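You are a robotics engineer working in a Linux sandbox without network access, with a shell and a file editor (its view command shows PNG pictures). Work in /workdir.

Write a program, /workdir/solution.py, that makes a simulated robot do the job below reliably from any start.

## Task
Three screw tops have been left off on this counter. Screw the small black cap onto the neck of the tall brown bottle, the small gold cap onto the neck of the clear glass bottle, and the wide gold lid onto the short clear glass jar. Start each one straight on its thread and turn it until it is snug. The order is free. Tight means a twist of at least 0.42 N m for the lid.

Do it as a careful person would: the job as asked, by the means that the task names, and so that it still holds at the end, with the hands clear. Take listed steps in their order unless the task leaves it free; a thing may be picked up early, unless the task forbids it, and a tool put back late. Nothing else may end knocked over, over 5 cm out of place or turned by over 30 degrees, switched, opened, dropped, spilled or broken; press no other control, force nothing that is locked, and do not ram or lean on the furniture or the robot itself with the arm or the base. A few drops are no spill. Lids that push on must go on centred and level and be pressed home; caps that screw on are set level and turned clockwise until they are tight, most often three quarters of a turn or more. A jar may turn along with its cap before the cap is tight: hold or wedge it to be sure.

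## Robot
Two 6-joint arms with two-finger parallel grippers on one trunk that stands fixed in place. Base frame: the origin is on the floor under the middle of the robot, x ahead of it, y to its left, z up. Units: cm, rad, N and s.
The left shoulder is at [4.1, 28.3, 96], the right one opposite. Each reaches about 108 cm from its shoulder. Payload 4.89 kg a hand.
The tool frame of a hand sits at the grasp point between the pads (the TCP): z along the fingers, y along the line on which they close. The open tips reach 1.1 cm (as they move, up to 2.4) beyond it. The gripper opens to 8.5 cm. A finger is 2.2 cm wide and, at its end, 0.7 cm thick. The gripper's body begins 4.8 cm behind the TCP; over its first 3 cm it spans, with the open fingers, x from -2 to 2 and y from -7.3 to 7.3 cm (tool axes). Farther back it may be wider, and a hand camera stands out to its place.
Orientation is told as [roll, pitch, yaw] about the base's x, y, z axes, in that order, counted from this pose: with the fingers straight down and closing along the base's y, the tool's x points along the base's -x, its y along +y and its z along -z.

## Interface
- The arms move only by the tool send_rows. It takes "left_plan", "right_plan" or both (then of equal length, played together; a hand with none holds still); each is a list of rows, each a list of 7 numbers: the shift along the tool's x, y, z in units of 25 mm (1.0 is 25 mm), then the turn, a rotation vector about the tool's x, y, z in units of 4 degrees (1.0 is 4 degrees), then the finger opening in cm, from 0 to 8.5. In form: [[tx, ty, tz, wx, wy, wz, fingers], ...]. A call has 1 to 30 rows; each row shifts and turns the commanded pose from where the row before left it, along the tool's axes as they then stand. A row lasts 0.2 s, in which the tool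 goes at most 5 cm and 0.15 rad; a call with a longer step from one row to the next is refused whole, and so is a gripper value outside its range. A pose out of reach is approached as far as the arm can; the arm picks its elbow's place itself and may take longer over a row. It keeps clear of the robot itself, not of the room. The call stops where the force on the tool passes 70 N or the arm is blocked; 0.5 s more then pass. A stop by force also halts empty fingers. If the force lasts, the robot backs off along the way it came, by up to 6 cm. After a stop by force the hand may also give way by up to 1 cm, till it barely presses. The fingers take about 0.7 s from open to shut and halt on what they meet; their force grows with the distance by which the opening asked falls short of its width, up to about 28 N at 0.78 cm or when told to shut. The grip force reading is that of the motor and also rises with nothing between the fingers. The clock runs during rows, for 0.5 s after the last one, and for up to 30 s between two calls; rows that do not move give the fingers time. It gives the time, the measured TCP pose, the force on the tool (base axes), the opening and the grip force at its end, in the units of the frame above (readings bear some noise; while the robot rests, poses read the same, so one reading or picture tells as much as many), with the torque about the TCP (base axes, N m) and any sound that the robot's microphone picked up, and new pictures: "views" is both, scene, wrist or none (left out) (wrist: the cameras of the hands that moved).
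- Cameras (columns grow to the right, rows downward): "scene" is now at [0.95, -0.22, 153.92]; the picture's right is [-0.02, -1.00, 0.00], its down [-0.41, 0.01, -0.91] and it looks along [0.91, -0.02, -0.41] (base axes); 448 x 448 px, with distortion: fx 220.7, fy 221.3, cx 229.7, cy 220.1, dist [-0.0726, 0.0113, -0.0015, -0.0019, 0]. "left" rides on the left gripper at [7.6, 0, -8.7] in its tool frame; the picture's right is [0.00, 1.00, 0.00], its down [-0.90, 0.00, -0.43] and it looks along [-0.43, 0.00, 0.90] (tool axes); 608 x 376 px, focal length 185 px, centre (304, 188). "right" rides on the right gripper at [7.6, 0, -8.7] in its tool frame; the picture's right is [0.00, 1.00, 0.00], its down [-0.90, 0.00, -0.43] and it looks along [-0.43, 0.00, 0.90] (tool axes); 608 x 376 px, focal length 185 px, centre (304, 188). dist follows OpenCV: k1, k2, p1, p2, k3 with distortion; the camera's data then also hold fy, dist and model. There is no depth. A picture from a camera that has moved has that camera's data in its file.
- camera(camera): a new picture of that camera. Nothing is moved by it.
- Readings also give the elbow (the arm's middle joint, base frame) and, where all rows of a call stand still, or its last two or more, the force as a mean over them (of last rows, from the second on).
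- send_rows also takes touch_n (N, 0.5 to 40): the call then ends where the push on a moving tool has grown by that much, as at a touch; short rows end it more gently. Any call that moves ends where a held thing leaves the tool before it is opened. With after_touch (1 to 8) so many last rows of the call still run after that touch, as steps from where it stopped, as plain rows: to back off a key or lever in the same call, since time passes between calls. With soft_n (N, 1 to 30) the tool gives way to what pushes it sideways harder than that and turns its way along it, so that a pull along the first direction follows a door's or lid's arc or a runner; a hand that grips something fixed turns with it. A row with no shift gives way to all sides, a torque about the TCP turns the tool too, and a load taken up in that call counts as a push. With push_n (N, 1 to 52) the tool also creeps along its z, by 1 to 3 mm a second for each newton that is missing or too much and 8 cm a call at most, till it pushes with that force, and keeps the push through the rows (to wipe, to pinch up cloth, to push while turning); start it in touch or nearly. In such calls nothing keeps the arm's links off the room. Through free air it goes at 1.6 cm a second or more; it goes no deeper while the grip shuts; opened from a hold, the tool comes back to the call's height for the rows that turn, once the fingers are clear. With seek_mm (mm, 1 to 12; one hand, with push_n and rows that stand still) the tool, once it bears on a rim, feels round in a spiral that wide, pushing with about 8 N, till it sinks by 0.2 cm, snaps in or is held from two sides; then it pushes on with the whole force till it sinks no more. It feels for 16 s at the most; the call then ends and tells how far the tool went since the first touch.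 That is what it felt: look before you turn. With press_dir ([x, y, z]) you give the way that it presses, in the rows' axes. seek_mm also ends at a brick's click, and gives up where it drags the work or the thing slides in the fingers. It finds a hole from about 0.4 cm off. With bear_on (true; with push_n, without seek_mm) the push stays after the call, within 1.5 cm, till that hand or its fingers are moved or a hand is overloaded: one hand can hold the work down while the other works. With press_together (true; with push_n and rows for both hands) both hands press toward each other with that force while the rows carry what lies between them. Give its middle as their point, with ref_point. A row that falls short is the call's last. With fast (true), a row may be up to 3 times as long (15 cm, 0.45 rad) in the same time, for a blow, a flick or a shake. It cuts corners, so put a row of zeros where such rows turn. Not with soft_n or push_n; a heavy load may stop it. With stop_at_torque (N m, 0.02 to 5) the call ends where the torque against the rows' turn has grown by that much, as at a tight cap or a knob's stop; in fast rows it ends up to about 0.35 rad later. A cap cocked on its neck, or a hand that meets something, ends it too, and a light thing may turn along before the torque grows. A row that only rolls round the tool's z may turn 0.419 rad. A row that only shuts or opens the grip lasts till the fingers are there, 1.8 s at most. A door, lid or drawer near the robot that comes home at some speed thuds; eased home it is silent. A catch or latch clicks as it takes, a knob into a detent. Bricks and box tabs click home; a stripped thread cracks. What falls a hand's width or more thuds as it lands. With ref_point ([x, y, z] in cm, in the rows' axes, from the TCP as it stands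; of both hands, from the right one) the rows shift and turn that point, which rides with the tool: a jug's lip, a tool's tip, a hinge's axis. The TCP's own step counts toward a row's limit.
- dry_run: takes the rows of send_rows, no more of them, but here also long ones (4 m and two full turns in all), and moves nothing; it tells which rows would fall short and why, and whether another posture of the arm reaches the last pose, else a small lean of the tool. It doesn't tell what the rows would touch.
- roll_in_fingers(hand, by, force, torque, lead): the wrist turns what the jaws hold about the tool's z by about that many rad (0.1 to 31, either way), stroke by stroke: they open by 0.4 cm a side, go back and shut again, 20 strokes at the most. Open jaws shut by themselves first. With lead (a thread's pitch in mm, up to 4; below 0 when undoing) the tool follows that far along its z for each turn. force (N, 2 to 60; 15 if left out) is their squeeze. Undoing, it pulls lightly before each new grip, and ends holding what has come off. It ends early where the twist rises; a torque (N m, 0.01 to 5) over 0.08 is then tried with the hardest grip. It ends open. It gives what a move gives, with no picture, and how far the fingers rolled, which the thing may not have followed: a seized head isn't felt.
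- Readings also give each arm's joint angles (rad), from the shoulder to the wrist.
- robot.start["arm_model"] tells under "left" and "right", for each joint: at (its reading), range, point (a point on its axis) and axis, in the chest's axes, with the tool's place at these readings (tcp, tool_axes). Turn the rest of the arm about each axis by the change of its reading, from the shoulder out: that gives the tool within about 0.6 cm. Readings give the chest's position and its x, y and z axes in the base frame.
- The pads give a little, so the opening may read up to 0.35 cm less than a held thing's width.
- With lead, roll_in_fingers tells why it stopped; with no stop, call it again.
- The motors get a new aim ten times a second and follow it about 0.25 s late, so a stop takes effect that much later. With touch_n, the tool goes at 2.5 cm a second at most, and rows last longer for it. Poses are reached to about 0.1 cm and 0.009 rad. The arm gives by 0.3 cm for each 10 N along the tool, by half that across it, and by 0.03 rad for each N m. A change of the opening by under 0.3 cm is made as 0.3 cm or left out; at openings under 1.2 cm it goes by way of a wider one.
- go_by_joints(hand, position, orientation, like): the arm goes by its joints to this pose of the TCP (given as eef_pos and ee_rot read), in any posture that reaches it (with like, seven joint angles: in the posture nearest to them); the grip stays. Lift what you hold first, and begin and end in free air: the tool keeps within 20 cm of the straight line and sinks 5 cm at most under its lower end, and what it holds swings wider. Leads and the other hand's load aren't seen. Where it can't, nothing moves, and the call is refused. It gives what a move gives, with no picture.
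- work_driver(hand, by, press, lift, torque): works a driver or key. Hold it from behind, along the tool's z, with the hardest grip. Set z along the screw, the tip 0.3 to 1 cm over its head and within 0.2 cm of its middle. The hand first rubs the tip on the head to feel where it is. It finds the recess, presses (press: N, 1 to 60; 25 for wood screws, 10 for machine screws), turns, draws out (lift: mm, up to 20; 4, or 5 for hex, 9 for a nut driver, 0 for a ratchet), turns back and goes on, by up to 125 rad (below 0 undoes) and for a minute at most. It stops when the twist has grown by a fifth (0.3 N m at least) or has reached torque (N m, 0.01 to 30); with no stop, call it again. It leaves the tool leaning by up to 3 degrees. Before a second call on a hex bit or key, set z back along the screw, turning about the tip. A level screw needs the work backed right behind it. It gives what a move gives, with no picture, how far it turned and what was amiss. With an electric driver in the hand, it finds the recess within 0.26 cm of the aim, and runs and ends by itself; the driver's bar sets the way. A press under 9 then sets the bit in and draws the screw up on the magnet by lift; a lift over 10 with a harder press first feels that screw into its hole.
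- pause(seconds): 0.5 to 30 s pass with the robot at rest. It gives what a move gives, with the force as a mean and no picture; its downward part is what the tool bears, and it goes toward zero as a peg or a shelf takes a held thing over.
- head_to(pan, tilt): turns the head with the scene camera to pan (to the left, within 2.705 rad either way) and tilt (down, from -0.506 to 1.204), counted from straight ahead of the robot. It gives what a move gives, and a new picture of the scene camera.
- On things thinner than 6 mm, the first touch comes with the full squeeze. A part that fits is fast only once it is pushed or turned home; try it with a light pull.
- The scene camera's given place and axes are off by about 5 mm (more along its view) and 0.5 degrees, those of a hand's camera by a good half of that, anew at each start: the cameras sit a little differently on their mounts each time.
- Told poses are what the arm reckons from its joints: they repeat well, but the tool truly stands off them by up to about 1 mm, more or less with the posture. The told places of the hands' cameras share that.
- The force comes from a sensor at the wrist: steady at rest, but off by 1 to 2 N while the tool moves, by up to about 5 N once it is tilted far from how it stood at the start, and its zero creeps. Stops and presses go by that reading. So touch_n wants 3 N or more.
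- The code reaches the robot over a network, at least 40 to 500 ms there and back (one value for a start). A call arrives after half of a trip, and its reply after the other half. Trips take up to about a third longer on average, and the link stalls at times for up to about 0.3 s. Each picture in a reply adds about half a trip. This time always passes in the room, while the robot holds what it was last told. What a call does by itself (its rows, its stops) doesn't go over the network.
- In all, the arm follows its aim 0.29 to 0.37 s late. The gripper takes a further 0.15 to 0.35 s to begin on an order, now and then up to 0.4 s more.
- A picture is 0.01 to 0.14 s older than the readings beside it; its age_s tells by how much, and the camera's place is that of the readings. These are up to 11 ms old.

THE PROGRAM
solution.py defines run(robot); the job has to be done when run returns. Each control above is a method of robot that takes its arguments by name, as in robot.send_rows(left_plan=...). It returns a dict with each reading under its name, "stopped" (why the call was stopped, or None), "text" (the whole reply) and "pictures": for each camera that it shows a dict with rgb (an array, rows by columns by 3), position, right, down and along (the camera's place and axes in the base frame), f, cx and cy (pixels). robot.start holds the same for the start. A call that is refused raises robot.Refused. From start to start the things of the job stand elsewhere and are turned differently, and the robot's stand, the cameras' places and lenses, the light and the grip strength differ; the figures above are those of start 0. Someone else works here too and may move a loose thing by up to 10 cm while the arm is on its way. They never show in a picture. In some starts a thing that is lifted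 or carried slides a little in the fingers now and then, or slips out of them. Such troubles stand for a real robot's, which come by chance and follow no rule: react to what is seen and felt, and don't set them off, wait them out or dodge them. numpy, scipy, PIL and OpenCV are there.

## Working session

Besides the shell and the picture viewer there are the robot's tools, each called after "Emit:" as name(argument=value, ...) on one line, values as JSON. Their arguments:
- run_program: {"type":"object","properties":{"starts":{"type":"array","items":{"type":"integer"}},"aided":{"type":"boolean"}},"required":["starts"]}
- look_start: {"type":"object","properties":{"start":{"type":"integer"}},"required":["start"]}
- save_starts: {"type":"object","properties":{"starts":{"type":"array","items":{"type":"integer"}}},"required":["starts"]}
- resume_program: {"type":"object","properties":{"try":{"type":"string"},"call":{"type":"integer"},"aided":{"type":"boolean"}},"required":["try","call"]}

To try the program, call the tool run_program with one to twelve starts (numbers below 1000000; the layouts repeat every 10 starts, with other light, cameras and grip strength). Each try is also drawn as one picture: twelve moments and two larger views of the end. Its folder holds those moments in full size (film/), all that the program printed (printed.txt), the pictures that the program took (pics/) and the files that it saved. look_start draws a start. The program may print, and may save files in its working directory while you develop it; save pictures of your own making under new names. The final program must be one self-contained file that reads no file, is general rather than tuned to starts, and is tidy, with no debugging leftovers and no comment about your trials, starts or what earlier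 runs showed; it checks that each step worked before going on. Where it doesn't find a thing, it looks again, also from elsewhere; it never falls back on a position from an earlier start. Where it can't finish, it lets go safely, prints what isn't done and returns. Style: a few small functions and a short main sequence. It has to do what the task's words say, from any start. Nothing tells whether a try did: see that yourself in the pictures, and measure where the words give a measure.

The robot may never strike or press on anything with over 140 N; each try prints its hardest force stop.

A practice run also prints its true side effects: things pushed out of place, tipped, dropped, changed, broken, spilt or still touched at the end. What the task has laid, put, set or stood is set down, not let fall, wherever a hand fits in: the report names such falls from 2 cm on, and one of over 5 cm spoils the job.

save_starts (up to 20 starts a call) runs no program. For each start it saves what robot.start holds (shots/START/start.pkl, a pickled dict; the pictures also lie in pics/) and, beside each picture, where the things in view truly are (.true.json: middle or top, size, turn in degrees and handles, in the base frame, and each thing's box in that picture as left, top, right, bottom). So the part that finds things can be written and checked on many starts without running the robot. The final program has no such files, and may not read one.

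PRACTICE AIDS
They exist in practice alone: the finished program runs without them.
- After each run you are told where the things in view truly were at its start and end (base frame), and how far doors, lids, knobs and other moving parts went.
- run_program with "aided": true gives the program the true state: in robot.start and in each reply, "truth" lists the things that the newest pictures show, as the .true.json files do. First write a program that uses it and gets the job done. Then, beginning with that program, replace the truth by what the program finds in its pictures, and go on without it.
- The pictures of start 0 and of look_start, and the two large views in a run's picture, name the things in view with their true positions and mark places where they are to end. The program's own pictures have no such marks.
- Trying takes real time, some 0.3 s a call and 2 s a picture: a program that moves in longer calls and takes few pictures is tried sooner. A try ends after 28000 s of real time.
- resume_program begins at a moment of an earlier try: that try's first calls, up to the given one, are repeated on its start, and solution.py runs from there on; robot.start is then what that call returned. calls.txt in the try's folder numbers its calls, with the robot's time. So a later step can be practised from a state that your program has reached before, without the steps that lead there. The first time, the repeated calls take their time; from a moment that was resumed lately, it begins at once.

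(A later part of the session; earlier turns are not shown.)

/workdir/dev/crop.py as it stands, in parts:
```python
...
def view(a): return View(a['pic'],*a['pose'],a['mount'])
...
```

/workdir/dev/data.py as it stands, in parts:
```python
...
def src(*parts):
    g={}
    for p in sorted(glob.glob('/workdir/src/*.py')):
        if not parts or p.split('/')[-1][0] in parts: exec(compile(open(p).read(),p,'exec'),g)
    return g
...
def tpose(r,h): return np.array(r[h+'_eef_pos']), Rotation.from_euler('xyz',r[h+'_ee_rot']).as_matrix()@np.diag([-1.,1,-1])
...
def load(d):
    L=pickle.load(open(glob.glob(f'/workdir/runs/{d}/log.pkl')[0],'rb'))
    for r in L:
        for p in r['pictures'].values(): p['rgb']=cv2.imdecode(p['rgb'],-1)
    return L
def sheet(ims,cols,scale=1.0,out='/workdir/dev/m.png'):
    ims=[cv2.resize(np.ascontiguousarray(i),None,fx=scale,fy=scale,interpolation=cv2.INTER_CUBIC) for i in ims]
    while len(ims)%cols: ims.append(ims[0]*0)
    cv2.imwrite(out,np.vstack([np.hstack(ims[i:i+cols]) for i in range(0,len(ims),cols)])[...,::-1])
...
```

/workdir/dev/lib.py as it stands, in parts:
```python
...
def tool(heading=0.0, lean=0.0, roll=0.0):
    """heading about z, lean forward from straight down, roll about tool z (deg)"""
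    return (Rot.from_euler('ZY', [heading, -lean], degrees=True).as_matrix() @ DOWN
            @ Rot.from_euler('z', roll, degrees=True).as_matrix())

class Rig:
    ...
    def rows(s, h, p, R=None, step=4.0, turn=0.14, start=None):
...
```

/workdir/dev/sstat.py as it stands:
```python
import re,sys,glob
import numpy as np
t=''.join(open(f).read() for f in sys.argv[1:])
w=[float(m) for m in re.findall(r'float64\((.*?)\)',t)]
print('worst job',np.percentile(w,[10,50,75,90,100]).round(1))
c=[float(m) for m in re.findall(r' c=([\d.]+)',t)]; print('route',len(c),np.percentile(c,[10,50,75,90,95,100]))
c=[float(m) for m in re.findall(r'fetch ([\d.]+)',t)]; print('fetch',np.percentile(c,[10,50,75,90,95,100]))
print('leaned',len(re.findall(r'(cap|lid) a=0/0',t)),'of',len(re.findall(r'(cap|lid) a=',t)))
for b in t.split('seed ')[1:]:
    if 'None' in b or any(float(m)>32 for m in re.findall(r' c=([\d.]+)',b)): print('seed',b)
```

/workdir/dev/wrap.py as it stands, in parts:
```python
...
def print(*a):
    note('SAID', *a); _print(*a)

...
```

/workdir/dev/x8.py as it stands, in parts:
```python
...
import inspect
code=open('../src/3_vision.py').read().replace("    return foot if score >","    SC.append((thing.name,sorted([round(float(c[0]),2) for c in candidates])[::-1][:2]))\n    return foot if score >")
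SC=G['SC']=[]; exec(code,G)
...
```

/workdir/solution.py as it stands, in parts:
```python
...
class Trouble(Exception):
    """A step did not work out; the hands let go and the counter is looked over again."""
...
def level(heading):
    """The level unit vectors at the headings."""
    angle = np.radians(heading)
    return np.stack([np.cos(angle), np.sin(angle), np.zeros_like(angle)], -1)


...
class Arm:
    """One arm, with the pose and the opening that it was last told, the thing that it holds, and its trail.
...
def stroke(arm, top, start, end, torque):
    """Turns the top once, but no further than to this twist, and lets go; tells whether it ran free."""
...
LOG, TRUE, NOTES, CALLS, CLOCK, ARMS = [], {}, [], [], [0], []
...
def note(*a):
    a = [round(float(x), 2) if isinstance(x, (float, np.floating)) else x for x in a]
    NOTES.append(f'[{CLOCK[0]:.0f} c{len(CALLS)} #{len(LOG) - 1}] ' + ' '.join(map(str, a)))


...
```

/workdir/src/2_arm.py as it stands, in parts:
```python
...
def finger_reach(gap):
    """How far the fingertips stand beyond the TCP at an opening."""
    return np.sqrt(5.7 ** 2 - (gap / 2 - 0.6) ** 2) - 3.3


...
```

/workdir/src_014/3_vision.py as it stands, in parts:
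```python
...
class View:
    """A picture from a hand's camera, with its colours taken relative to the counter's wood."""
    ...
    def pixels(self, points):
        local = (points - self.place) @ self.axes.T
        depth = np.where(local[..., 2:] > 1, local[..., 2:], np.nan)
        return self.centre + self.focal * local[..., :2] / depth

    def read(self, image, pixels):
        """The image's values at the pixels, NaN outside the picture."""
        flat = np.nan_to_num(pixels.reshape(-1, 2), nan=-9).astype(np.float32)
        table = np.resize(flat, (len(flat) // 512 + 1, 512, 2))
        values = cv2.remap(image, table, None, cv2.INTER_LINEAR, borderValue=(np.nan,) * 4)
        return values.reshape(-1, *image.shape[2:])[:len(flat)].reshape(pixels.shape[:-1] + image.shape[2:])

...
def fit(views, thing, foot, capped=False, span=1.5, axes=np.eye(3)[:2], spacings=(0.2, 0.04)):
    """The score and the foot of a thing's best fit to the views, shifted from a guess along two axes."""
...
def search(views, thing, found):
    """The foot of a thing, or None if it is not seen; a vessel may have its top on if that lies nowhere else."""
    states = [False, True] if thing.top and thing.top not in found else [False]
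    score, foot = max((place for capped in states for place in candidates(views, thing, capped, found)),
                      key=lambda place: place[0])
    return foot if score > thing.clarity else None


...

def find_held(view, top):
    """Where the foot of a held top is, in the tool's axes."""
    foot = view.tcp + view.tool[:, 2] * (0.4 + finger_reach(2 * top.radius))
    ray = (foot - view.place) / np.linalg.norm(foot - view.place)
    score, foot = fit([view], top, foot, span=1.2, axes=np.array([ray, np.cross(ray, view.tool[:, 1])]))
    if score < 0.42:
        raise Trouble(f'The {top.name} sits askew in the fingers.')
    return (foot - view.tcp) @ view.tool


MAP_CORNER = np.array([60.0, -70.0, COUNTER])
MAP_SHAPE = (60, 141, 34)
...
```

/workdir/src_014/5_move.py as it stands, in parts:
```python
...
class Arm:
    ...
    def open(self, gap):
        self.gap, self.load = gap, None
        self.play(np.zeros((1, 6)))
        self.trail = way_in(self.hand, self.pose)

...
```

```bash
cd /workdir; sed -n '138,146p;290,297p;347,354p' runs/015_start68/trace.txt | cut -c1-200; cd dev; python - <<'EOF'
from data import *
G=src('1','2','3'); globals().update(G)
L=load('015_start68'); ims=[]
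for k in (59,72,87):
    r=L[k]; h=list(r['pictures'])[0]; print(k,r['true']['black cap'],r[h+'_eef_pos'],r['ctx'][h][1][3:],r[h+'_finger_gap'])
    v=View(r['pictures'][h],*tpose(r,h),r['ctx'][h][2]); im=r['pictures'][h]['rgb']; c=np.round(v.pixels(v.tcp+2*v.tool[:,2])).astype(int)
    ims.append(im[c[1]-60:c[1]+60,c[0]-60:c[0]+60])
sheet(ims,3,5)
EOF
```

```text
138 297.9 l take/creep/touches n=8 [80.44 -1.96 95.23] F[-1.4  0.4  0.1] T[-0.03 -0.22 -0.03] g8.51 
139 298.8 l move_thing/take/look n=1 [80.44 -1.95 95.23] F[-1.4  0.5 -0.2] T[-0.06 -0.23 -0.04] g8.51 
140 299.9 l take/creep/touches n=1 [80.24 -1.76 95.36] F[-0.6  0.1  0.5] T[ 0.02 -0.1  -0.05] g8.51 
141 302.6 l take/creep/touches n=10 [80.26 -1.7  90.41] F[-1.4  0.   0.7] T[ 0.02 -0.21  0.  ] g8.51 
142 304.7 l move_thing/take/shut n=1 [80.26 -1.7  90.42] F[-1.6 -0.2  0.9] T[ 0.05 -0.23  0.02] g6.72 
143 309.3 l move_thing/carry/move n=16 [89.09 11.65 92.12] F[-3.   0.8  7.2] T[ 0.1  -0.11 -0.01] g0.0 stopped in row 16 (left hand): the held thing left the tool; the commanded pose is now the measur
144 311.6 l carry/move/open n=1 [89.09 11.63 92.06] F[-1.2 -0.1  0.3] T[ 0.04 -0.17 -0.04] g8.48 
145 313.7 l let_go/withdraw/move n=7 [ 89.11  11.54 111.58] F[-1.5  0.3 -0.2] T[-0.03 -0.26 -0.05] g8.48 
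146 316.4 l let_go/withdraw/move n=10 [ 60.    39.81 119.67] F[0.5 0.1 0.2] T[ 0.01  0.06 -0.03] g8.48 
290 624.5 r take/creep/touches n=1 [80.59  5.63 95.66] F[0.1 0.3 0.5] T[-0.03 -0.01  0.02] g5.32 
291 627.2 r take/creep/touches n=10 [80.64  5.6  90.68] F[0.1 0.1 1.2] T[-0.01  0.01  0.01] g5.32 
292 629.1 r screw_on/take/shut n=1 [80.61  5.6  90.71] F[0.4 0.3 1. ] T[-0.04  0.04  0.01] g3.33 
293 635.0 r do_job/screw_on/move n=26 [ 79.77  -1.27 112.38] F[0.4 0.6 0.4] T[-0.09  0.05 -0.01] g3.33 
294 639.4 r do_job/screw_on/move n=18 [ 78.97  -8.89 112.36] F[0.3 0.5 0.5] T[-0.06  0.03  0.  ] g3.33 
295 640.3 r screw_on/set_on/move n=1 [ 78.94  -8.99 110.76] F[-0.2  0.2  0.8] T[-0.03 -0.05  0.  ] g3.33 
296 641.2 r screw_on/set_on/look n=1 [ 78.94  -8.99 110.77] F[-0.2  0.2  1. ] T[-0.03 -0.04  0.01] g3.33 
297 647.2 r let_go/withdraw/move n=26 [ 80.05   1.28 112.42] F[0.7 0.3 0.6] T[-0.06  0.08  0.  ] g3.33 
347 759.6 r take/creep/touches n=1 [80.64  5.46 95.73] F[0.  0.7 0.6] T[-0.11  0.   -0.01] g5.4 
348 762.3 r take/creep/touches n=10 [80.62  5.51 90.7 ] F[0.  0.  0.8] T[ 0.   -0.01  0.01] g5.4 
349 763.8 r screw_on/take/shut n=1 [80.59  5.52 90.73] F[ 0.3 -0.2  0.7] T[0.03 0.05 0.02] g3.33 
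350 769.9 r do_job/screw_on/move n=26 [ 79.88  -1.29 112.46] F[-0.4  0.6  0.6] T[-0.08 -0.05 -0.01] g3.33 
351 774.2 r do_job/screw_on/move n=18 [ 79.1   -9.04 112.42] F[-0.1  0.8  0.7] T[-0.1  -0.01  0.01] g3.33 
352 775.1 r screw_on/set_on/move n=1 [ 78.93  -9.21 110.75] F[-0.3  0.2  0.9] T[-0.03 -0.06  0.01] g3.33 
353 776.0 r screw_on/set_on/look n=1 [ 78.93  -9.2  110.78] F[0.  0.4 0.6] T[-0.06 -0.01  0.01] g3.33 
354 782.1 r let_go/withdraw/move n=26 [ 80.06   1.39 112.38] F[ 0.2 -0.3  0.2] T[0.05 0.   0.02] g3.28 
59 [  78.9   -8.9  108.1    0.  -132. ] [78.94, -8.99, 110.77] [  14.79    0.   -135.21] 3.33
72 [  78.9   -9.1  108.5    0.  -137. ] [78.93, -9.2, 110.78] [  14.69    0.   -130.31] 3.33
87 [ 78.6   8.8 108.2   1.  -29. ] [78.7, 8.8, 110.92] [-14.9   0.  135.1] 3.36
```

View /workdir/dev/m.png

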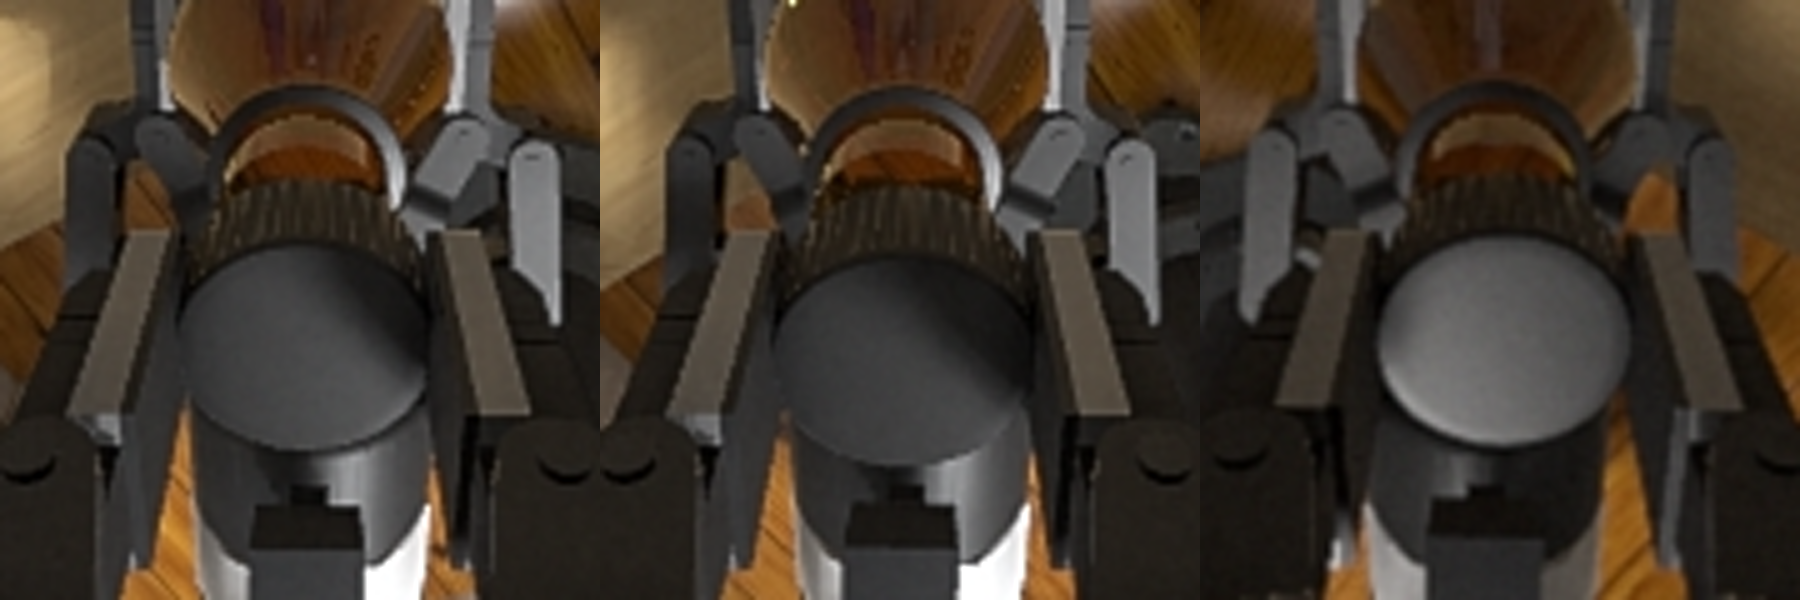

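```bash
cd /workdir; python - <<'EOF'
p='src/3_vision.py'; s=open(p).read()
old=s[s.index('def find_held('):s.index('MAP_CORNER =')]
new='''def find_held(view, top):
    """Where the foot of a held top is, in the tool's axes; where it was gripped, if the picture is unclear."""
    gripped = view.tcp + view.tool[:, 2] * (0.4 + finger_reach(2 * top.radius))
    ray = (gripped - view.place) / np.linalg.norm(gripped - view.place)
    score, seen = fit([view], top, gripped, span=1.2, axes=np.array([ray, np.cross(ray, view.tool[:, 1])]))
    return ((seen if score > 0.45 else gripped) - view.tcp) @ view.tool


'''
s=s.replace(old,new); open(p,'w').write(s)
EOF
grep -h " held " runs/01[345]_*/notes.txt | python -c "
import sys,re,numpy as np
R=[]
for l in sys.stdin:
    a,b=[np.array(x.split(),float) for x in re.findall(r'\[([-\d. ]+)\]',l)[-2:]]; s=float(re.search(r'\] ([\d.]+) true',l).group(1)); nom=2.06 if 'lid' in l else 2.65 if 'gold' in l else 2.72
    R.append((s,a[0]-b[0],a[2]-b[2],b[0],b[2]-nom))
R=np.array(R); print(len(R)); np.set_printoptions(precision=2,suppress=True)
print(R[np.argsort(R[:,0])[:6]]); print(np.percentile(R,[0,5,50,95,100],axis=0))
print(R[np.hypot(R[:,3],R[:,4])>.27])
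"; grep -h "over seat" runs/015_*/notes.txt | sed 's/.*over seat//' | awk '{print $1}' | sort -n | tr '\n' ' '; grep -h "bound\|twist" runs/015_*/notes.txt | cut -d' ' -f4-6 | sort | uniq -c | tr '\n' ' '; cd dev; python sstat.py stress_c.out; grep -c RESULT stress_c.out
```

```text
-0.09 -0.08 -0.07 -0.05 -0.03 -0.01 -0.01 0.01 0.03 0.03 0.04 0.04 0.05 0.06 0.07 0.08 0.08 0.08 0.09 0.09 0.1 0.1 0.1 0.11 0.11 0.12 0.12 0.12 0.13 0.14 0.15 0.15 0.17 0.19 0.21 0.23 0.58 0.99 1.0 1.15 1.16       1 bound at 246.67      35 bound at 253.33       4 twist 0.56 at       7 twist 0.57 at      10 twist 0.58 at       8 twist 0.59 at       3 twist 0.6 at       3 twist 0.61 at       1 twist 0.62 at worst job [15.7 27.5 41.2 51.5 73.7]
route 585 [ 1.5   5.2   8.8  12.6  15.88 34.  ]
fetch [ 1.1   2.4   3.8   4.86  5.88 12.4 ]
leaned 189 of 204
seed 146 brown bottle[100.  -5.] clear bottle[ 88. -23.] jar[90. 20.] black cap[87.  8.] gold cap[ 87. -33.] gold lid[86. -7.]
   33.4 [48s] r brown bottle a=25/40 [100.  -5.]->[85. 22.] n=22 c=12.8 fetch 5.9 roll -105 z 112 wr 135  
        first l jar a=20/20 [90. 20.]->[94. 24.] n=4 c=4.8
   73.7 [27s] l jar a=10/-35 [94. 24.]->[ 85. -13.] n=35 c=12.6 fetch 12.4 roll -120 z 101 wr -134  
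        first r clear bottle a=0/0 [ 88. -23.]->[ 90. -24.] n=2 c=0.7
        first r gold lid a=0/0 [86. -7.]->[ 83. -22.] n=11 c=34.0
   43.7 [9s] r clear bottle a=20/35 [ 90. -24.]->[84. 16.] n=31 c=8.3 fetch 4.7 roll -60 z 106 wr 136  
        first r gold cap a=0/0 [ 87. -33.]->[84.  3.] n=26 c=13.3
        first l gold cap a=0/0 [84.  3.]->[82. 26.] n=16 c=9.4
   return l jar a=20/20 [94. 24.]->[90. 20.] n=4 c=2.9
RESULT 146 (np.float64(73.66131467265669), 5) 83

seed 169 brown bottle[96.  2.] clear bottle[ 86. -18.] jar[90. 22.] black cap[87. 13.] gold cap[ 87. -28.] gold lid[86. -2.]
   3.2 [3s] l clear bottle a=-35/-35 [ 86. -18.]->[ 84. -16.] n=2 c=1.5 fetch 1.6 roll -150 z 106 wr -136  
   31.0 [32s] r brown bottle a=30/35 [96.  2.]->[83. 14.] n=12 c=9.8 fetch 4.1 roll 60 z 112 wr 134  
        first r black cap a=0/0 [87. 13.]->[81. 25.] n=11 c=13.1
   62.6 [10s] l jar a=-25/-30 [90. 22.]->[84. -8.] n=22 c=7.0 fetch 8.2 roll -105 z 101 wr -136  
        first r clear bottle a=5/5 [ 86. -18.]->[ 89. -21.] n=3 c=0.7
        first l gold lid a=0/0 [86. -2.]->[ 82. -17.] n=11 c=32.6
   return r clear bottle a=5/5 [ 89. -21.]->[ 86. -18.] n=3 c=0.6
RESULT 169 (np.float64(62.59917449645275), 3) 45

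95Traceback (most recent call last):
  File "<string>", line 5, in <module>
    a,b=[np.array(x.split(),float) for x in re.findall(r'\[([-\d. ]+)\]',l)[-2:]]; s=float(re.search(r'\] ([\d.]+) true',l).group(1)); nom=2.06 if 'lid' in l else 2.65 if 'gold' in l else 2.72
    ^^^
ValueError: not enough values to unpack (expected 2, got 0)
```

```bash
cd /workdir; grep -h "\] held " runs/01[345]_*/notes.txt | python -c "
import sys,re,numpy as np
R=[]
for l in sys.stdin:
    a,b=[np.array(x.split(),float) for x in re.findall(r'\[([-\d. ]+)\]',l)[-2:]]; s=float(re.search(r'\] ([\d.]+) true',l).group(1)); nom=2.06 if 'lid' in l else 2.65 if 'gold' in l else 2.72
    R.append((s,a[0]-b[0],a[2]-b[2],b[0],b[2]-nom))
R=np.array(R); print(len(R)); np.set_printoptions(precision=2,suppress=True)
print(R[np.argsort(R[:,0])[:6]]); print(np.percentile(R,[0,5,50,95,100],axis=0))
print(R[np.hypot(R[:,3],R[:,4])>.27])
"; grep -B3 -A4 "over seat 0.58" runs/015_*/notes.txt | cut -c1-220; grep -h " see " runs/015_*/notes.txt | sed 's/.*see //' | awk '{for(i=1;i<=NF;i++) if($i=="err") print $(i-1), $1,$2,$3,$4}' | sort -n | head -8
```

```text
102
[[ 0.32  0.15 -0.09 -0.07 -0.44]
 [ 0.4   0.23 -0.32 -0.07 -0.05]
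 [ 0.43  0.15 -0.15 -0.16  0.05]
 [ 0.48  0.08  0.01 -0.08 -0.29]
 [ 0.51  0.05 -0.19 -0.08  0.03]
 [ 0.6  -0.05  0.02 -0.04 -0.06]]
[[ 0.32 -0.27 -0.32 -0.29 -0.88]
 [ 0.6  -0.15 -0.17 -0.21 -0.37]
 [ 0.65 -0.02 -0.03 -0.04 -0.02]
 [ 0.7   0.13  0.11  0.09  0.07]
 [ 0.76  0.23  0.19  0.2   0.1 ]]
[[ 0.74  0.14 -0.03 -0.29 -0.02]
 [ 0.48  0.08  0.01 -0.08 -0.29]
 [ 0.62 -0.09 -0.09  0.08 -0.74]
 [ 0.64 -0.2   0.06 -0.   -0.88]
 [ 0.64 -0.03  0.05 -0.28  0.  ]
 [ 0.66 -0.06 -0.02 -0.28  0.06]
 [ 0.62  0.08 -0.16 -0.25 -0.15]
 [ 0.69 -0.08 -0.18  0.04 -0.7 ]
 [ 0.64  0.13 -0.07 -0.18 -0.35]
 [ 0.32  0.15 -0.09 -0.07 -0.44]
 [ 0.65  0.04 -0.04 -0.   -0.37]
 [ 0.61 -0.1   0.09 -0.01 -0.41]]
runs/015_start78/notes.txt-[367 c141 #26] see take gold lid  [89.93 10.31] 0.89 err [0.03 0.21] 
runs/015_start78/notes.txt-[372 c143 #27] see take gold lid  [89.85 10.31] 0.88 err [-0.05  0.21] 
runs/015_start78/notes.txt-[386 c149 #28] held gold lid [-0.34  0.    2.24] 0.65 true [-0.18  0.02  2.11]
runs/015_start78/notes.txt:[394 c153 #28] press {} [82.63 23.42 98.22] over seat 0.58 [0.6 0.6 5.6] 
runs/015_start78/notes.txt-[398 c154 #28] TEXT ['the left tool went since the first touch: [-0.18, -0.02, -0.68]']
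runs/015_start78/notes.txt-[398 c154 #28] press {'seek_mm': 5} [82.46 23.39 97.55] over seat -0.09 [ 0.3 -0.1  1.2] it sank and bears again, or is
runs/015_start78/notes.txt-[403 c157 #29] see screw_on jar capped [82.21 23.07] 0.4 err [-0.09 -0.13] [ 82.3  23.2  95.4   0.  -41. ]
runs/015_start78/notes.txt-[455 c179 #29] bound at 253.33
-0.01 take clear bottle [
0.09 take clear bottle [
0.37 screw_on jar capped [78.29
0.38 screw_on jar capped [75.77
0.39 screw_on jar capped [74.05
0.39 screw_on jar capped [82.25
0.4 screw_on jar capped [78.09
0.4 screw_on jar capped [80.95
```

View /workdir/runs/015_start68/film.png

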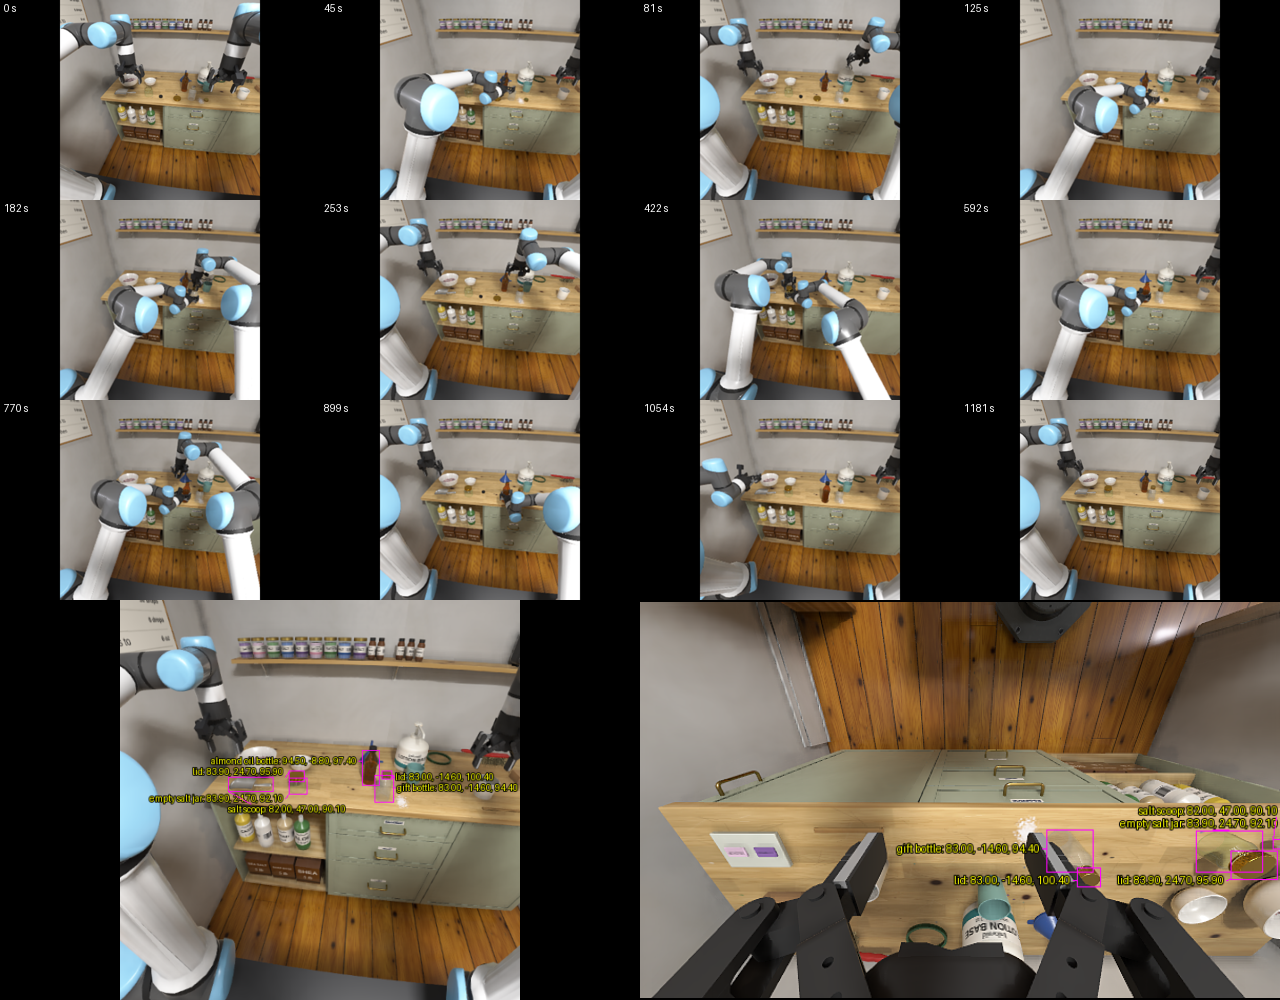

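```bash
cd /workdir; sed -i 's/seen if score > 0.45 else/seen if score > 0.3 else/' src/3_vision.py; cat build.sh; cat > dev/inject.py <<'EOF'


# ================= dev fault injection (not part of the final program)
BROWN = [(94.7, 9.5), (92.3, 12.3), (96.9, 1.8), (101.9, .4), (71.9, 17.7), (99.1, 2.9), (96.8, -13.9), (88.3, 8.7), (95.6, -8.7), (96.8, 7.6)]
PLAN = {0: {'look2': 1, 'stroke': 2}, 1: {'drop:gold cap': 1}, 2: {'drop:gold lid': 1}, 3: {'drop:black cap': 1}, 4: {'look2': 1, 'stroke': 4},
        5: {'seated': 1}, 6: {'offset': 3}, 7: {'look2': 1, 'tighten': 1}, 8: {'drop:gold cap': 1, 'drop:black cap': 1}, 9: {'drop:clear bottle': 1, 'drop:gold lid': 1}}
FAULTS = {}


def due(name):
    if name in FAULTS:
        FAULTS[name] -= 1
        if not FAULTS[name]:
            del FAULTS[name]
            note('INJECT', name)
            return True


def replace_global(name):
    def deco(f):
        inner = globals()[name]
        globals()[name] = lambda *a, **k: f(inner, *a, **k)
    return deco


@replace_global('search')
def _(inner, views, thing, found):
    if not PLAN.get('set') and 'brown bottle' in TRUE:
        PLAN['set'] = True
        FAULTS.update(PLAN[int(np.argmin(np.linalg.norm(np.array(BROWN) - TRUE['brown bottle'][:2], axis=1)))])
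    if thing.name == 'gold cap' and due('look2'):
        return None
    return inner(views, thing, found)


@replace_global('run_down')
def _(inner, arm, top, start, end):
    if due('seated'):
        raise Trouble('injected after set_on')
    if 'stroke' in FAULTS:
        for _ in range(FAULTS.pop('stroke')):
            stroke(arm, top, start, end, 0.2)
        note('INJECT stroke')
        raise Trouble('injected in run_down')
    return inner(arm, top, start, end)


@replace_global('tighten')
def _(inner, *a):
    if due('tighten'):
        raise Trouble('injected before tighten')
    return inner(*a)


@replace_global('set_on')
def _(inner, arm, vessel, foot, heading):
    if 'offset' in FAULTS:
        size = {3: 0.5, 2: 0.8, 1: 1.3}[FAULTS['offset']]
        due('offset'); note('INJECT offset', size)
        foot = foot + size * level(40.0)
    return inner(arm, vessel, foot, heading)


_play = Arm.play
def play(self, rows, views='none', **options):
    if self.load and len(rows) > 3 and not options and (self.load.top or any(f.name == 'screw_on' for f in traceback.extract_stack())) and due('drop:' + self.load.name):
        _play(self, rows[:len(rows) * 2 // 3])
        self.gap = 8.5
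        _play(self, np.zeros((1, 6)))
        note('dropped at', self.read('eef_pos'))
        self.reply['stopped'] = 'the held thing left the tool'
        return
    _play(self, rows, views, **options)
Arm.play = play
EOF
./build.sh wrap; cat dev/inject.py >> solution.py; python -c "import solution"
```

```text
#!/bin/sh
# build.sh [dev parts...]
cd /workdir; cat src/*.py > solution.py; for p in "$@"; do cat dev/$p.py >> solution.py; done; python -m py_compile solution.py && wc -l solution.py
1173 solution.py
```

Emit:
run_program(starts=[80,81,82,83,84,85,86,87,88,89], aided=true)

```text
start 80: the program ran to its end; ended at 1046 s after 491 calls; force stops 0; side effects: none; picture: runs/016_start80/film.png
truly, at the start (base frame, cm): almond oil bottle middle [94.7, 9.5, 97.4], turned 118.0 degrees; gift bottle middle [82.1, -14.8, 94.4], turned -129.0 degrees; empty salt jar middle [84.3, 29.4, 92.1], turned -104.0 degrees
truly, at the end (base frame, cm): almond oil bottle middle [94.7, 9.4, 97.4], turned 118.0 degrees; gift bottle middle [80.6, -11.9, 94.4], turned -128.0 degrees; empty salt jar middle [84.3, 29.5, 92.1], turned -104.0 degrees; lid middle [84.3, 29.5, 95.9], turned -101.0 degrees; lid middle [80.6, -11.9, 100.4], turned 160.0 degrees; salt scoop middle [82.0, 52.0, 90.1], turned -90.0 degrees; stirring stick middle [80.0, -62.0, 88.4], turned -90.0 degrees
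truly, parts that move: lotion keg pump slides from 0 (shut) to 25 (open) mm: -0 at the start, -0 to -0 on the way, -0 at the end; essence drawer slides from 0 (shut) to 360 (open) mm: 0 at the start, 0 to 0 on the way, 0 at the end; mould drawer slides from 0 (shut) to 360 (open) mm: 0 at the start, 0 to 0 on the way, 0 at the end
injected in run_down
The gold cap did not run down its thread.
The black cap is tight on the brown bottle.
The gold cap is tight on the clear bottle.
The gold lid is tight on the jar.

start 81: the program ran to its end; ended at 763 s after 370 calls; force stops 0; side effects: none; picture: runs/016_start81/film.png
truly, at the start (base frame, cm): almond oil bottle middle [92.3, 12.3, 97.4], turned 65.0 degrees; gift bottle middle [83.1, -18.0, 94.4], turned 112.0 degrees; empty salt jar middle [79.4, 26.5, 92.1], turned 162.0 degrees
truly, at the end (base frame, cm): almond oil bottle middle [92.5, 12.1, 97.4], turned 66.0 degrees; gift bottle middle [80.7, -16.2, 94.4], turned 124.0 degrees; empty salt jar middle [79.8, 26.4, 92.1], turned 161.0 degrees; lid middle [79.8, 26.4, 95.9], turned -100.0 degrees; lid middle [80.7, -16.2, 100.4], turned 122.0 degrees; salt scoop middle [82.0, 47.0, 90.1], turned -90.0 degrees; lid middle [92.5, 12.1, 106.4], turned 110.0 degrees
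truly, parts that move: lotion keg pump slides from 0 (shut) to 25 (open) mm: -0 at the start, -0 to -0 on the way, -0 at the end; essence drawer slides from 0 (shut) to 360 (open) mm: 0 at the start, 0 to 0 on the way, 0 at the end; mould drawer slides from 0 (shut) to 360 (open) mm: 0 at the start, 0 to 0 on the way, 0 at the end
The clear bottle is not where it was.
The gold cap slipped from the right hand.
The black cap is tight on the brown bottle.
The gold cap is tight on the clear bottle.
The gold lid is tight on the jar.

start 82: the program ran to its end; ended at 1330 s after 571 calls; force stops 0; side effects: none; picture: runs/016_start82/film.png
truly, at the start (base frame, cm): almond oil bottle middle [96.9, 1.8, 97.4], turned -100.0 degrees; gift bottle middle [80.6, -13.1, 94.4], turned 171.0 degrees; empty salt jar middle [85.6, 27.8, 92.1], turned 33.0 degrees
truly, at the end (base frame, cm): almond oil bottle middle [97.0, 1.6, 97.4], turned -96.0 degrees; gift bottle middle [80.6, -12.8, 94.4], turned 171.0 degrees; empty salt jar middle [85.5, 27.8, 92.1], turned 21.0 degrees; lid middle [80.6, -12.8, 100.4], turned 105.0 degrees; salt scoop middle [82.0, 52.0, 90.1], turned -90.0 degrees; stirring stick middle [80.0, -62.0, 88.4], turned -90.0 degrees
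truly, parts that move: lotion keg pump slides from 0 (shut) to 25 (open) mm: -0 at the start, -0 to -0 on the way, -0 at the end; essence drawer slides from 0 (shut) to 360 (open) mm: 0 at the start, 0 to 0 on the way, 0 at the end; mould drawer slides from 0 (shut) to 360 (open) mm: 0 at the start, 0 to 0 on the way, 0 at the end
The clear bottle is not where it was.
The gold lid slipped from the right hand.
The gold lid did not find the neck.
The gold lid did not find the neck.
The gold lid did not find the neck.
The black cap is tight on the brown bottle.
The gold cap is tight on the clear bottle.
The gold lid is NOT tight on the jar.

start 83: the program ran to its end; ended at 968 s after 417 calls; force stops 0; side effects: none; picture: runs/016_start83/film.png
truly, at the start (base frame, cm): almond oil bottle middle [101.9, 0.4, 97.4], turned 8.0 degrees; gift bottle middle [80.4, -10.6, 94.4], turned 149.0 degrees; empty salt jar middle [78.1, 29.7, 92.1], turned 106.0 degrees
truly, at the end (base frame, cm): almond oil bottle middle [101.8, -0.3, 97.4], turned 15.0 degrees; gift bottle middle [80.6, -10.7, 94.4], turned 145.0 degrees; empty salt jar middle [78.2, 29.7, 92.1], turned 106.0 degrees; lid middle [78.2, 29.7, 95.9], turned 143.0 degrees; salt scoop middle [82.0, 52.0, 90.1], turned -90.0 degrees; lid middle [80.6, -10.7, 100.4], turned 100.0 degrees; stirring stick middle [80.0, -62.0, 88.4], turned -90.0 degrees
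truly, parts that move: lotion keg pump slides from 0 (shut) to 25 (open) mm: -0 at the start, -0 to -0 on the way, -0 at the end; essence drawer slides from 0 (shut) to 360 (open) mm: 0 at the start, 0 to 0 on the way, 0 at the end; mould drawer slides from 0 (shut) to 360 (open) mm: 0 at the start, 0 to 0 on the way, 0 at the end
The black cap slipped from the left hand.
The black cap is tight on the brown bottle.
The gold cap is tight on the clear bottle.
The gold lid is tight on the jar.

start 84: the program ran to its end; ended at 1299 s after 553 calls; force stops 0; side effects: none; picture: runs/016_start84/film.png
truly, at the start (base frame, cm): almond oil bottle middle [71.9, 17.7, 97.4], turned 178.0 degrees; gift bottle middle [86.3, -20.9, 94.4], turned 35.0 degrees; empty salt jar middle [83.0, 20.4, 92.1], turned -166.0 degrees
truly, at the end (base frame, cm): almond oil bottle middle [73.1, 18.2, 97.4], turned -172.0 degrees; gift bottle middle [85.2, -20.9, 94.4], turned 49.0 degrees; empty salt jar middle [83.1, 20.5, 92.1], turned -170.0 degrees; lid middle [73.1, 18.2, 106.4], turned -161.0 degrees; salt scoop middle [77.0, 42.0, 90.1], turned -90.0 degrees; lid middle [85.2, -20.9, 100.4], turned -122.0 degrees; lid middle [83.1, 20.5, 95.9], turned 130.0 degrees; mixing cup middle [93.8, -36.0, 92.0], turned 0.0 degrees
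truly, parts that move: lotion keg pump slides from 0 (shut) to 25 (open) mm: -0 at the start, -0 to -0 on the way, -0 at the end; essence drawer slides from 0 (shut) to 360 (open) mm: 0 at the start, 0 to 0 on the way, 0 at the end; mould drawer slides from 0 (shut) to 360 (open) mm: 0 at the start, 0 to 0 on the way, 0 at the end
injected in run_down
The gold cap did not run down its thread.
The black cap is tight on the brown bottle.
The gold cap is tight on the clear bottle.
The gold lid is tight on the jar.

start 85: the program ran to its end; ended at 992 s after 449 calls; force stops 0; side effects: none; picture: runs/016_start85/film.png
truly, at the start (base frame, cm): almond oil bottle middle [99.1, 2.9, 97.4], turned 176.0 degrees; gift bottle middle [78.6, -42.2, 94.4], turned 29.0 degrees; empty salt jar middle [85.8, 18.8, 92.1], turned -117.0 degrees
truly, at the end (base frame, cm): almond oil bottle middle [99.3, 2.8, 97.4], turned 177.0 degrees; gift bottle middle [78.4, -42.2, 94.4], turned 29.0 degrees; empty salt jar middle [85.9, 18.9, 92.1], turned -119.0 degrees; lid middle [78.4, -42.2, 100.4], turned 119.0 degrees; salt scoop middle [82.0, 42.0, 90.1], turned -90.0 degrees; lid middle [85.9, 18.9, 95.9], turned 94.0 degrees
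truly, parts that move: lotion keg pump slides from 0 (shut) to 25 (open) mm: -0 at the start, -0 to -0 on the way, -0 at the end; essence drawer slides from 0 (shut) to 360 (open) mm: 0 at the start, 0 to 0 on the way, 0 at the end; mould drawer slides from 0 (shut) to 360 (open) mm: 0 at the start, 0 to 0 on the way, 0 at the end
injected after set_on
The black cap is tight on the brown bottle.
The gold cap is tight on the clear bottle.
The gold lid is tight on the jar.

start 86: the program ran to its end; ended at 1363 s after 558 calls; force stops 0; side effects: none; picture: runs/016_start86/film.png
truly, at the start (base frame, cm): almond oil bottle middle [96.8, -13.9, 97.4], turned -62.0 degrees; gift bottle middle [82.3, -22.2, 94.4], turned 97.0 degrees; empty salt jar middle [94.4, 18.1, 92.1], turned 159.0 degrees
truly, at the end (base frame, cm): almond oil bottle middle [97.8, -12.8, 97.4], turned -56.0 degrees; gift bottle middle [82.6, -22.0, 94.4], turned 86.0 degrees; empty salt jar middle [94.5, 18.0, 92.1], turned 153.0 degrees; lid middle [82.6, -22.0, 100.4], turned 102.0 degrees; salt scoop middle [87.0, 42.0, 90.1], turned -90.0 degrees
truly, parts that move: lotion keg pump slides from 0 (shut) to 25 (open) mm: -0 at the start, -0 to -0 on the way, -0 at the end; essence drawer slides from 0 (shut) to 360 (open) mm: 0 at the start, 0 to 0 on the way, 0 at the end; mould drawer slides from 0 (shut) to 360 (open) mm: 0 at the start, 0 to 0 on the way, 0 at the end
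The clear bottle is not where it was.
The black cap did not find the neck.
The black cap did not find the neck.
The black cap is tight on the brown bottle.
The gold cap is tight on the clear bottle.
The gold lid is tight on the jar.

start 87: the program ran to its end; ended at 1103 s after 494 calls; force stops 0; side effects: none; picture: runs/016_start87/film.png
truly, at the start (base frame, cm): almond oil bottle middle [88.3, 8.7, 97.4], turned 90.0 degrees; gift bottle middle [79.5, -14.2, 94.4], turned -114.0 degrees; empty salt jar middle [81.6, 22.3, 92.1], turned -48.0 degrees
truly, at the end (base frame, cm): almond oil bottle middle [88.4, 8.6, 97.4], turned 90.0 degrees; gift bottle middle [79.7, -14.2, 94.4], turned -113.0 degrees; empty salt jar middle [81.6, 22.3, 92.1], turned -48.0 degrees; salt scoop middle [77.0, 47.0, 90.1], turned -90.0 degrees; lid middle [81.6, 22.3, 95.9], turned 94.0 degrees; lid middle [79.7, -14.2, 100.4], turned -170.0 degrees; stirring stick middle [75.0, -67.0, 88.4], turned -90.0 degrees; lid middle [88.4, 8.6, 106.4], turned 17.0 degrees
truly, parts that move: lotion keg pump slides from 0 (shut) to 25 (open) mm: -0 at the start, -0 to -0 on the way, -0 at the end; essence drawer slides from 0 (shut) to 360 (open) mm: 0 at the start, 0 to 0 on the way, 0 at the end; mould drawer slides from 0 (shut) to 360 (open) mm: 0 at the start, 0 to 0 on the way, 0 at the end
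injected before tighten
The gold cap did not run down its thread.
The black cap is tight on the brown bottle.
The gold cap is tight on the clear bottle.
The gold lid is tight on the jar.

start 88: the program ran to its end; ended at 1021 s after 478 calls; force stops 0; side effects: gift bottle/cap was dropped, not set down; oil bottle/cap was dropped, not set down; picture: runs/016_start88/film.png
truly, at the start (base frame, cm): almond oil bottle middle [95.6, -8.7, 97.4], turned 62.0 degrees; gift bottle middle [83.0, -14.7, 94.4], turned 50.0 degrees; empty salt jar middle [83.9, 24.6, 92.1], turned 3.0 degrees
truly, at the end (base frame, cm): almond oil bottle middle [95.7, -8.9, 97.4], turned 61.0 degrees; gift bottle middle [83.1, -14.7, 94.4], turned 54.0 degrees; empty salt jar middle [84.0, 24.6, 92.1], turned 2.0 degrees; lid middle [84.0, 24.6, 95.9], turned 64.0 degrees; salt scoop middle [82.0, 47.0, 90.1], turned -90.0 degrees; lid middle [83.1, -14.7, 100.4], turned 95.0 degrees
truly, parts that move: lotion keg pump slides from 0 (shut) to 25 (open) mm: -0 at the start, -0 to -0 on the way, -0 at the end; essence drawer slides from 0 (shut) to 360 (open) mm: 0 at the start, 0 to 0 on the way, 0 at the end; mould drawer slides from 0 (shut) to 360 (open) mm: 0 at the start, 0 to 0 on the way, 0 at the end
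The gold cap slipped from the right hand.
The black cap slipped from the left hand.
The black cap is tight on the brown bottle.
The gold cap is tight on the clear bottle.
The gold lid is tight on the jar.

start 89: the program ran to its end; ended at 1107 s after 526 calls; force stops 0; side effects: none; picture: runs/016_start89/film.png
truly, at the start (base frame, cm): almond oil bottle middle [96.8, 7.6, 97.4], turned 164.0 degrees; gift bottle middle [91.2, -7.2, 94.4], turned -117.0 degrees; empty salt jar middle [84.0, 24.3, 92.1], turned -46.0 degrees; salt scoop middle [82.0, 47.0, 90.1], turned -90.0 degrees
truly, at the end (base frame, cm): almond oil bottle middle [97.0, 7.6, 97.4], turned 162.0 degrees; gift bottle middle [89.2, -6.3, 94.4], turned -122.0 degrees; empty salt jar middle [84.3, 24.5, 92.1], turned -46.0 degrees; lid middle [84.3, 24.5, 95.9], turned 124.0 degrees; salt scoop middle [82.0, 47.0, 90.1], turned -90.0 degrees
truly, parts that move: lotion keg pump slides from 0 (shut) to 25 (open) mm: -0 at the start, -0 to -0 on the way, -0 at the end; essence drawer slides from 0 (shut) to 360 (open) mm: 0 at the start, 0 to 0 on the way, 0 at the end; mould drawer slides from 0 (shut) to 360 (open) mm: 0 at the start, 0 to 0 on the way, 0 at the end
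The clear bottle is not where it was.
The gold lid slipped from the right hand.
The clear bottle slipped from the left hand.
The black cap is tight on the brown bottle.
The gold cap is tight on the clear bottle.
The gold lid is tight on the jar.
```

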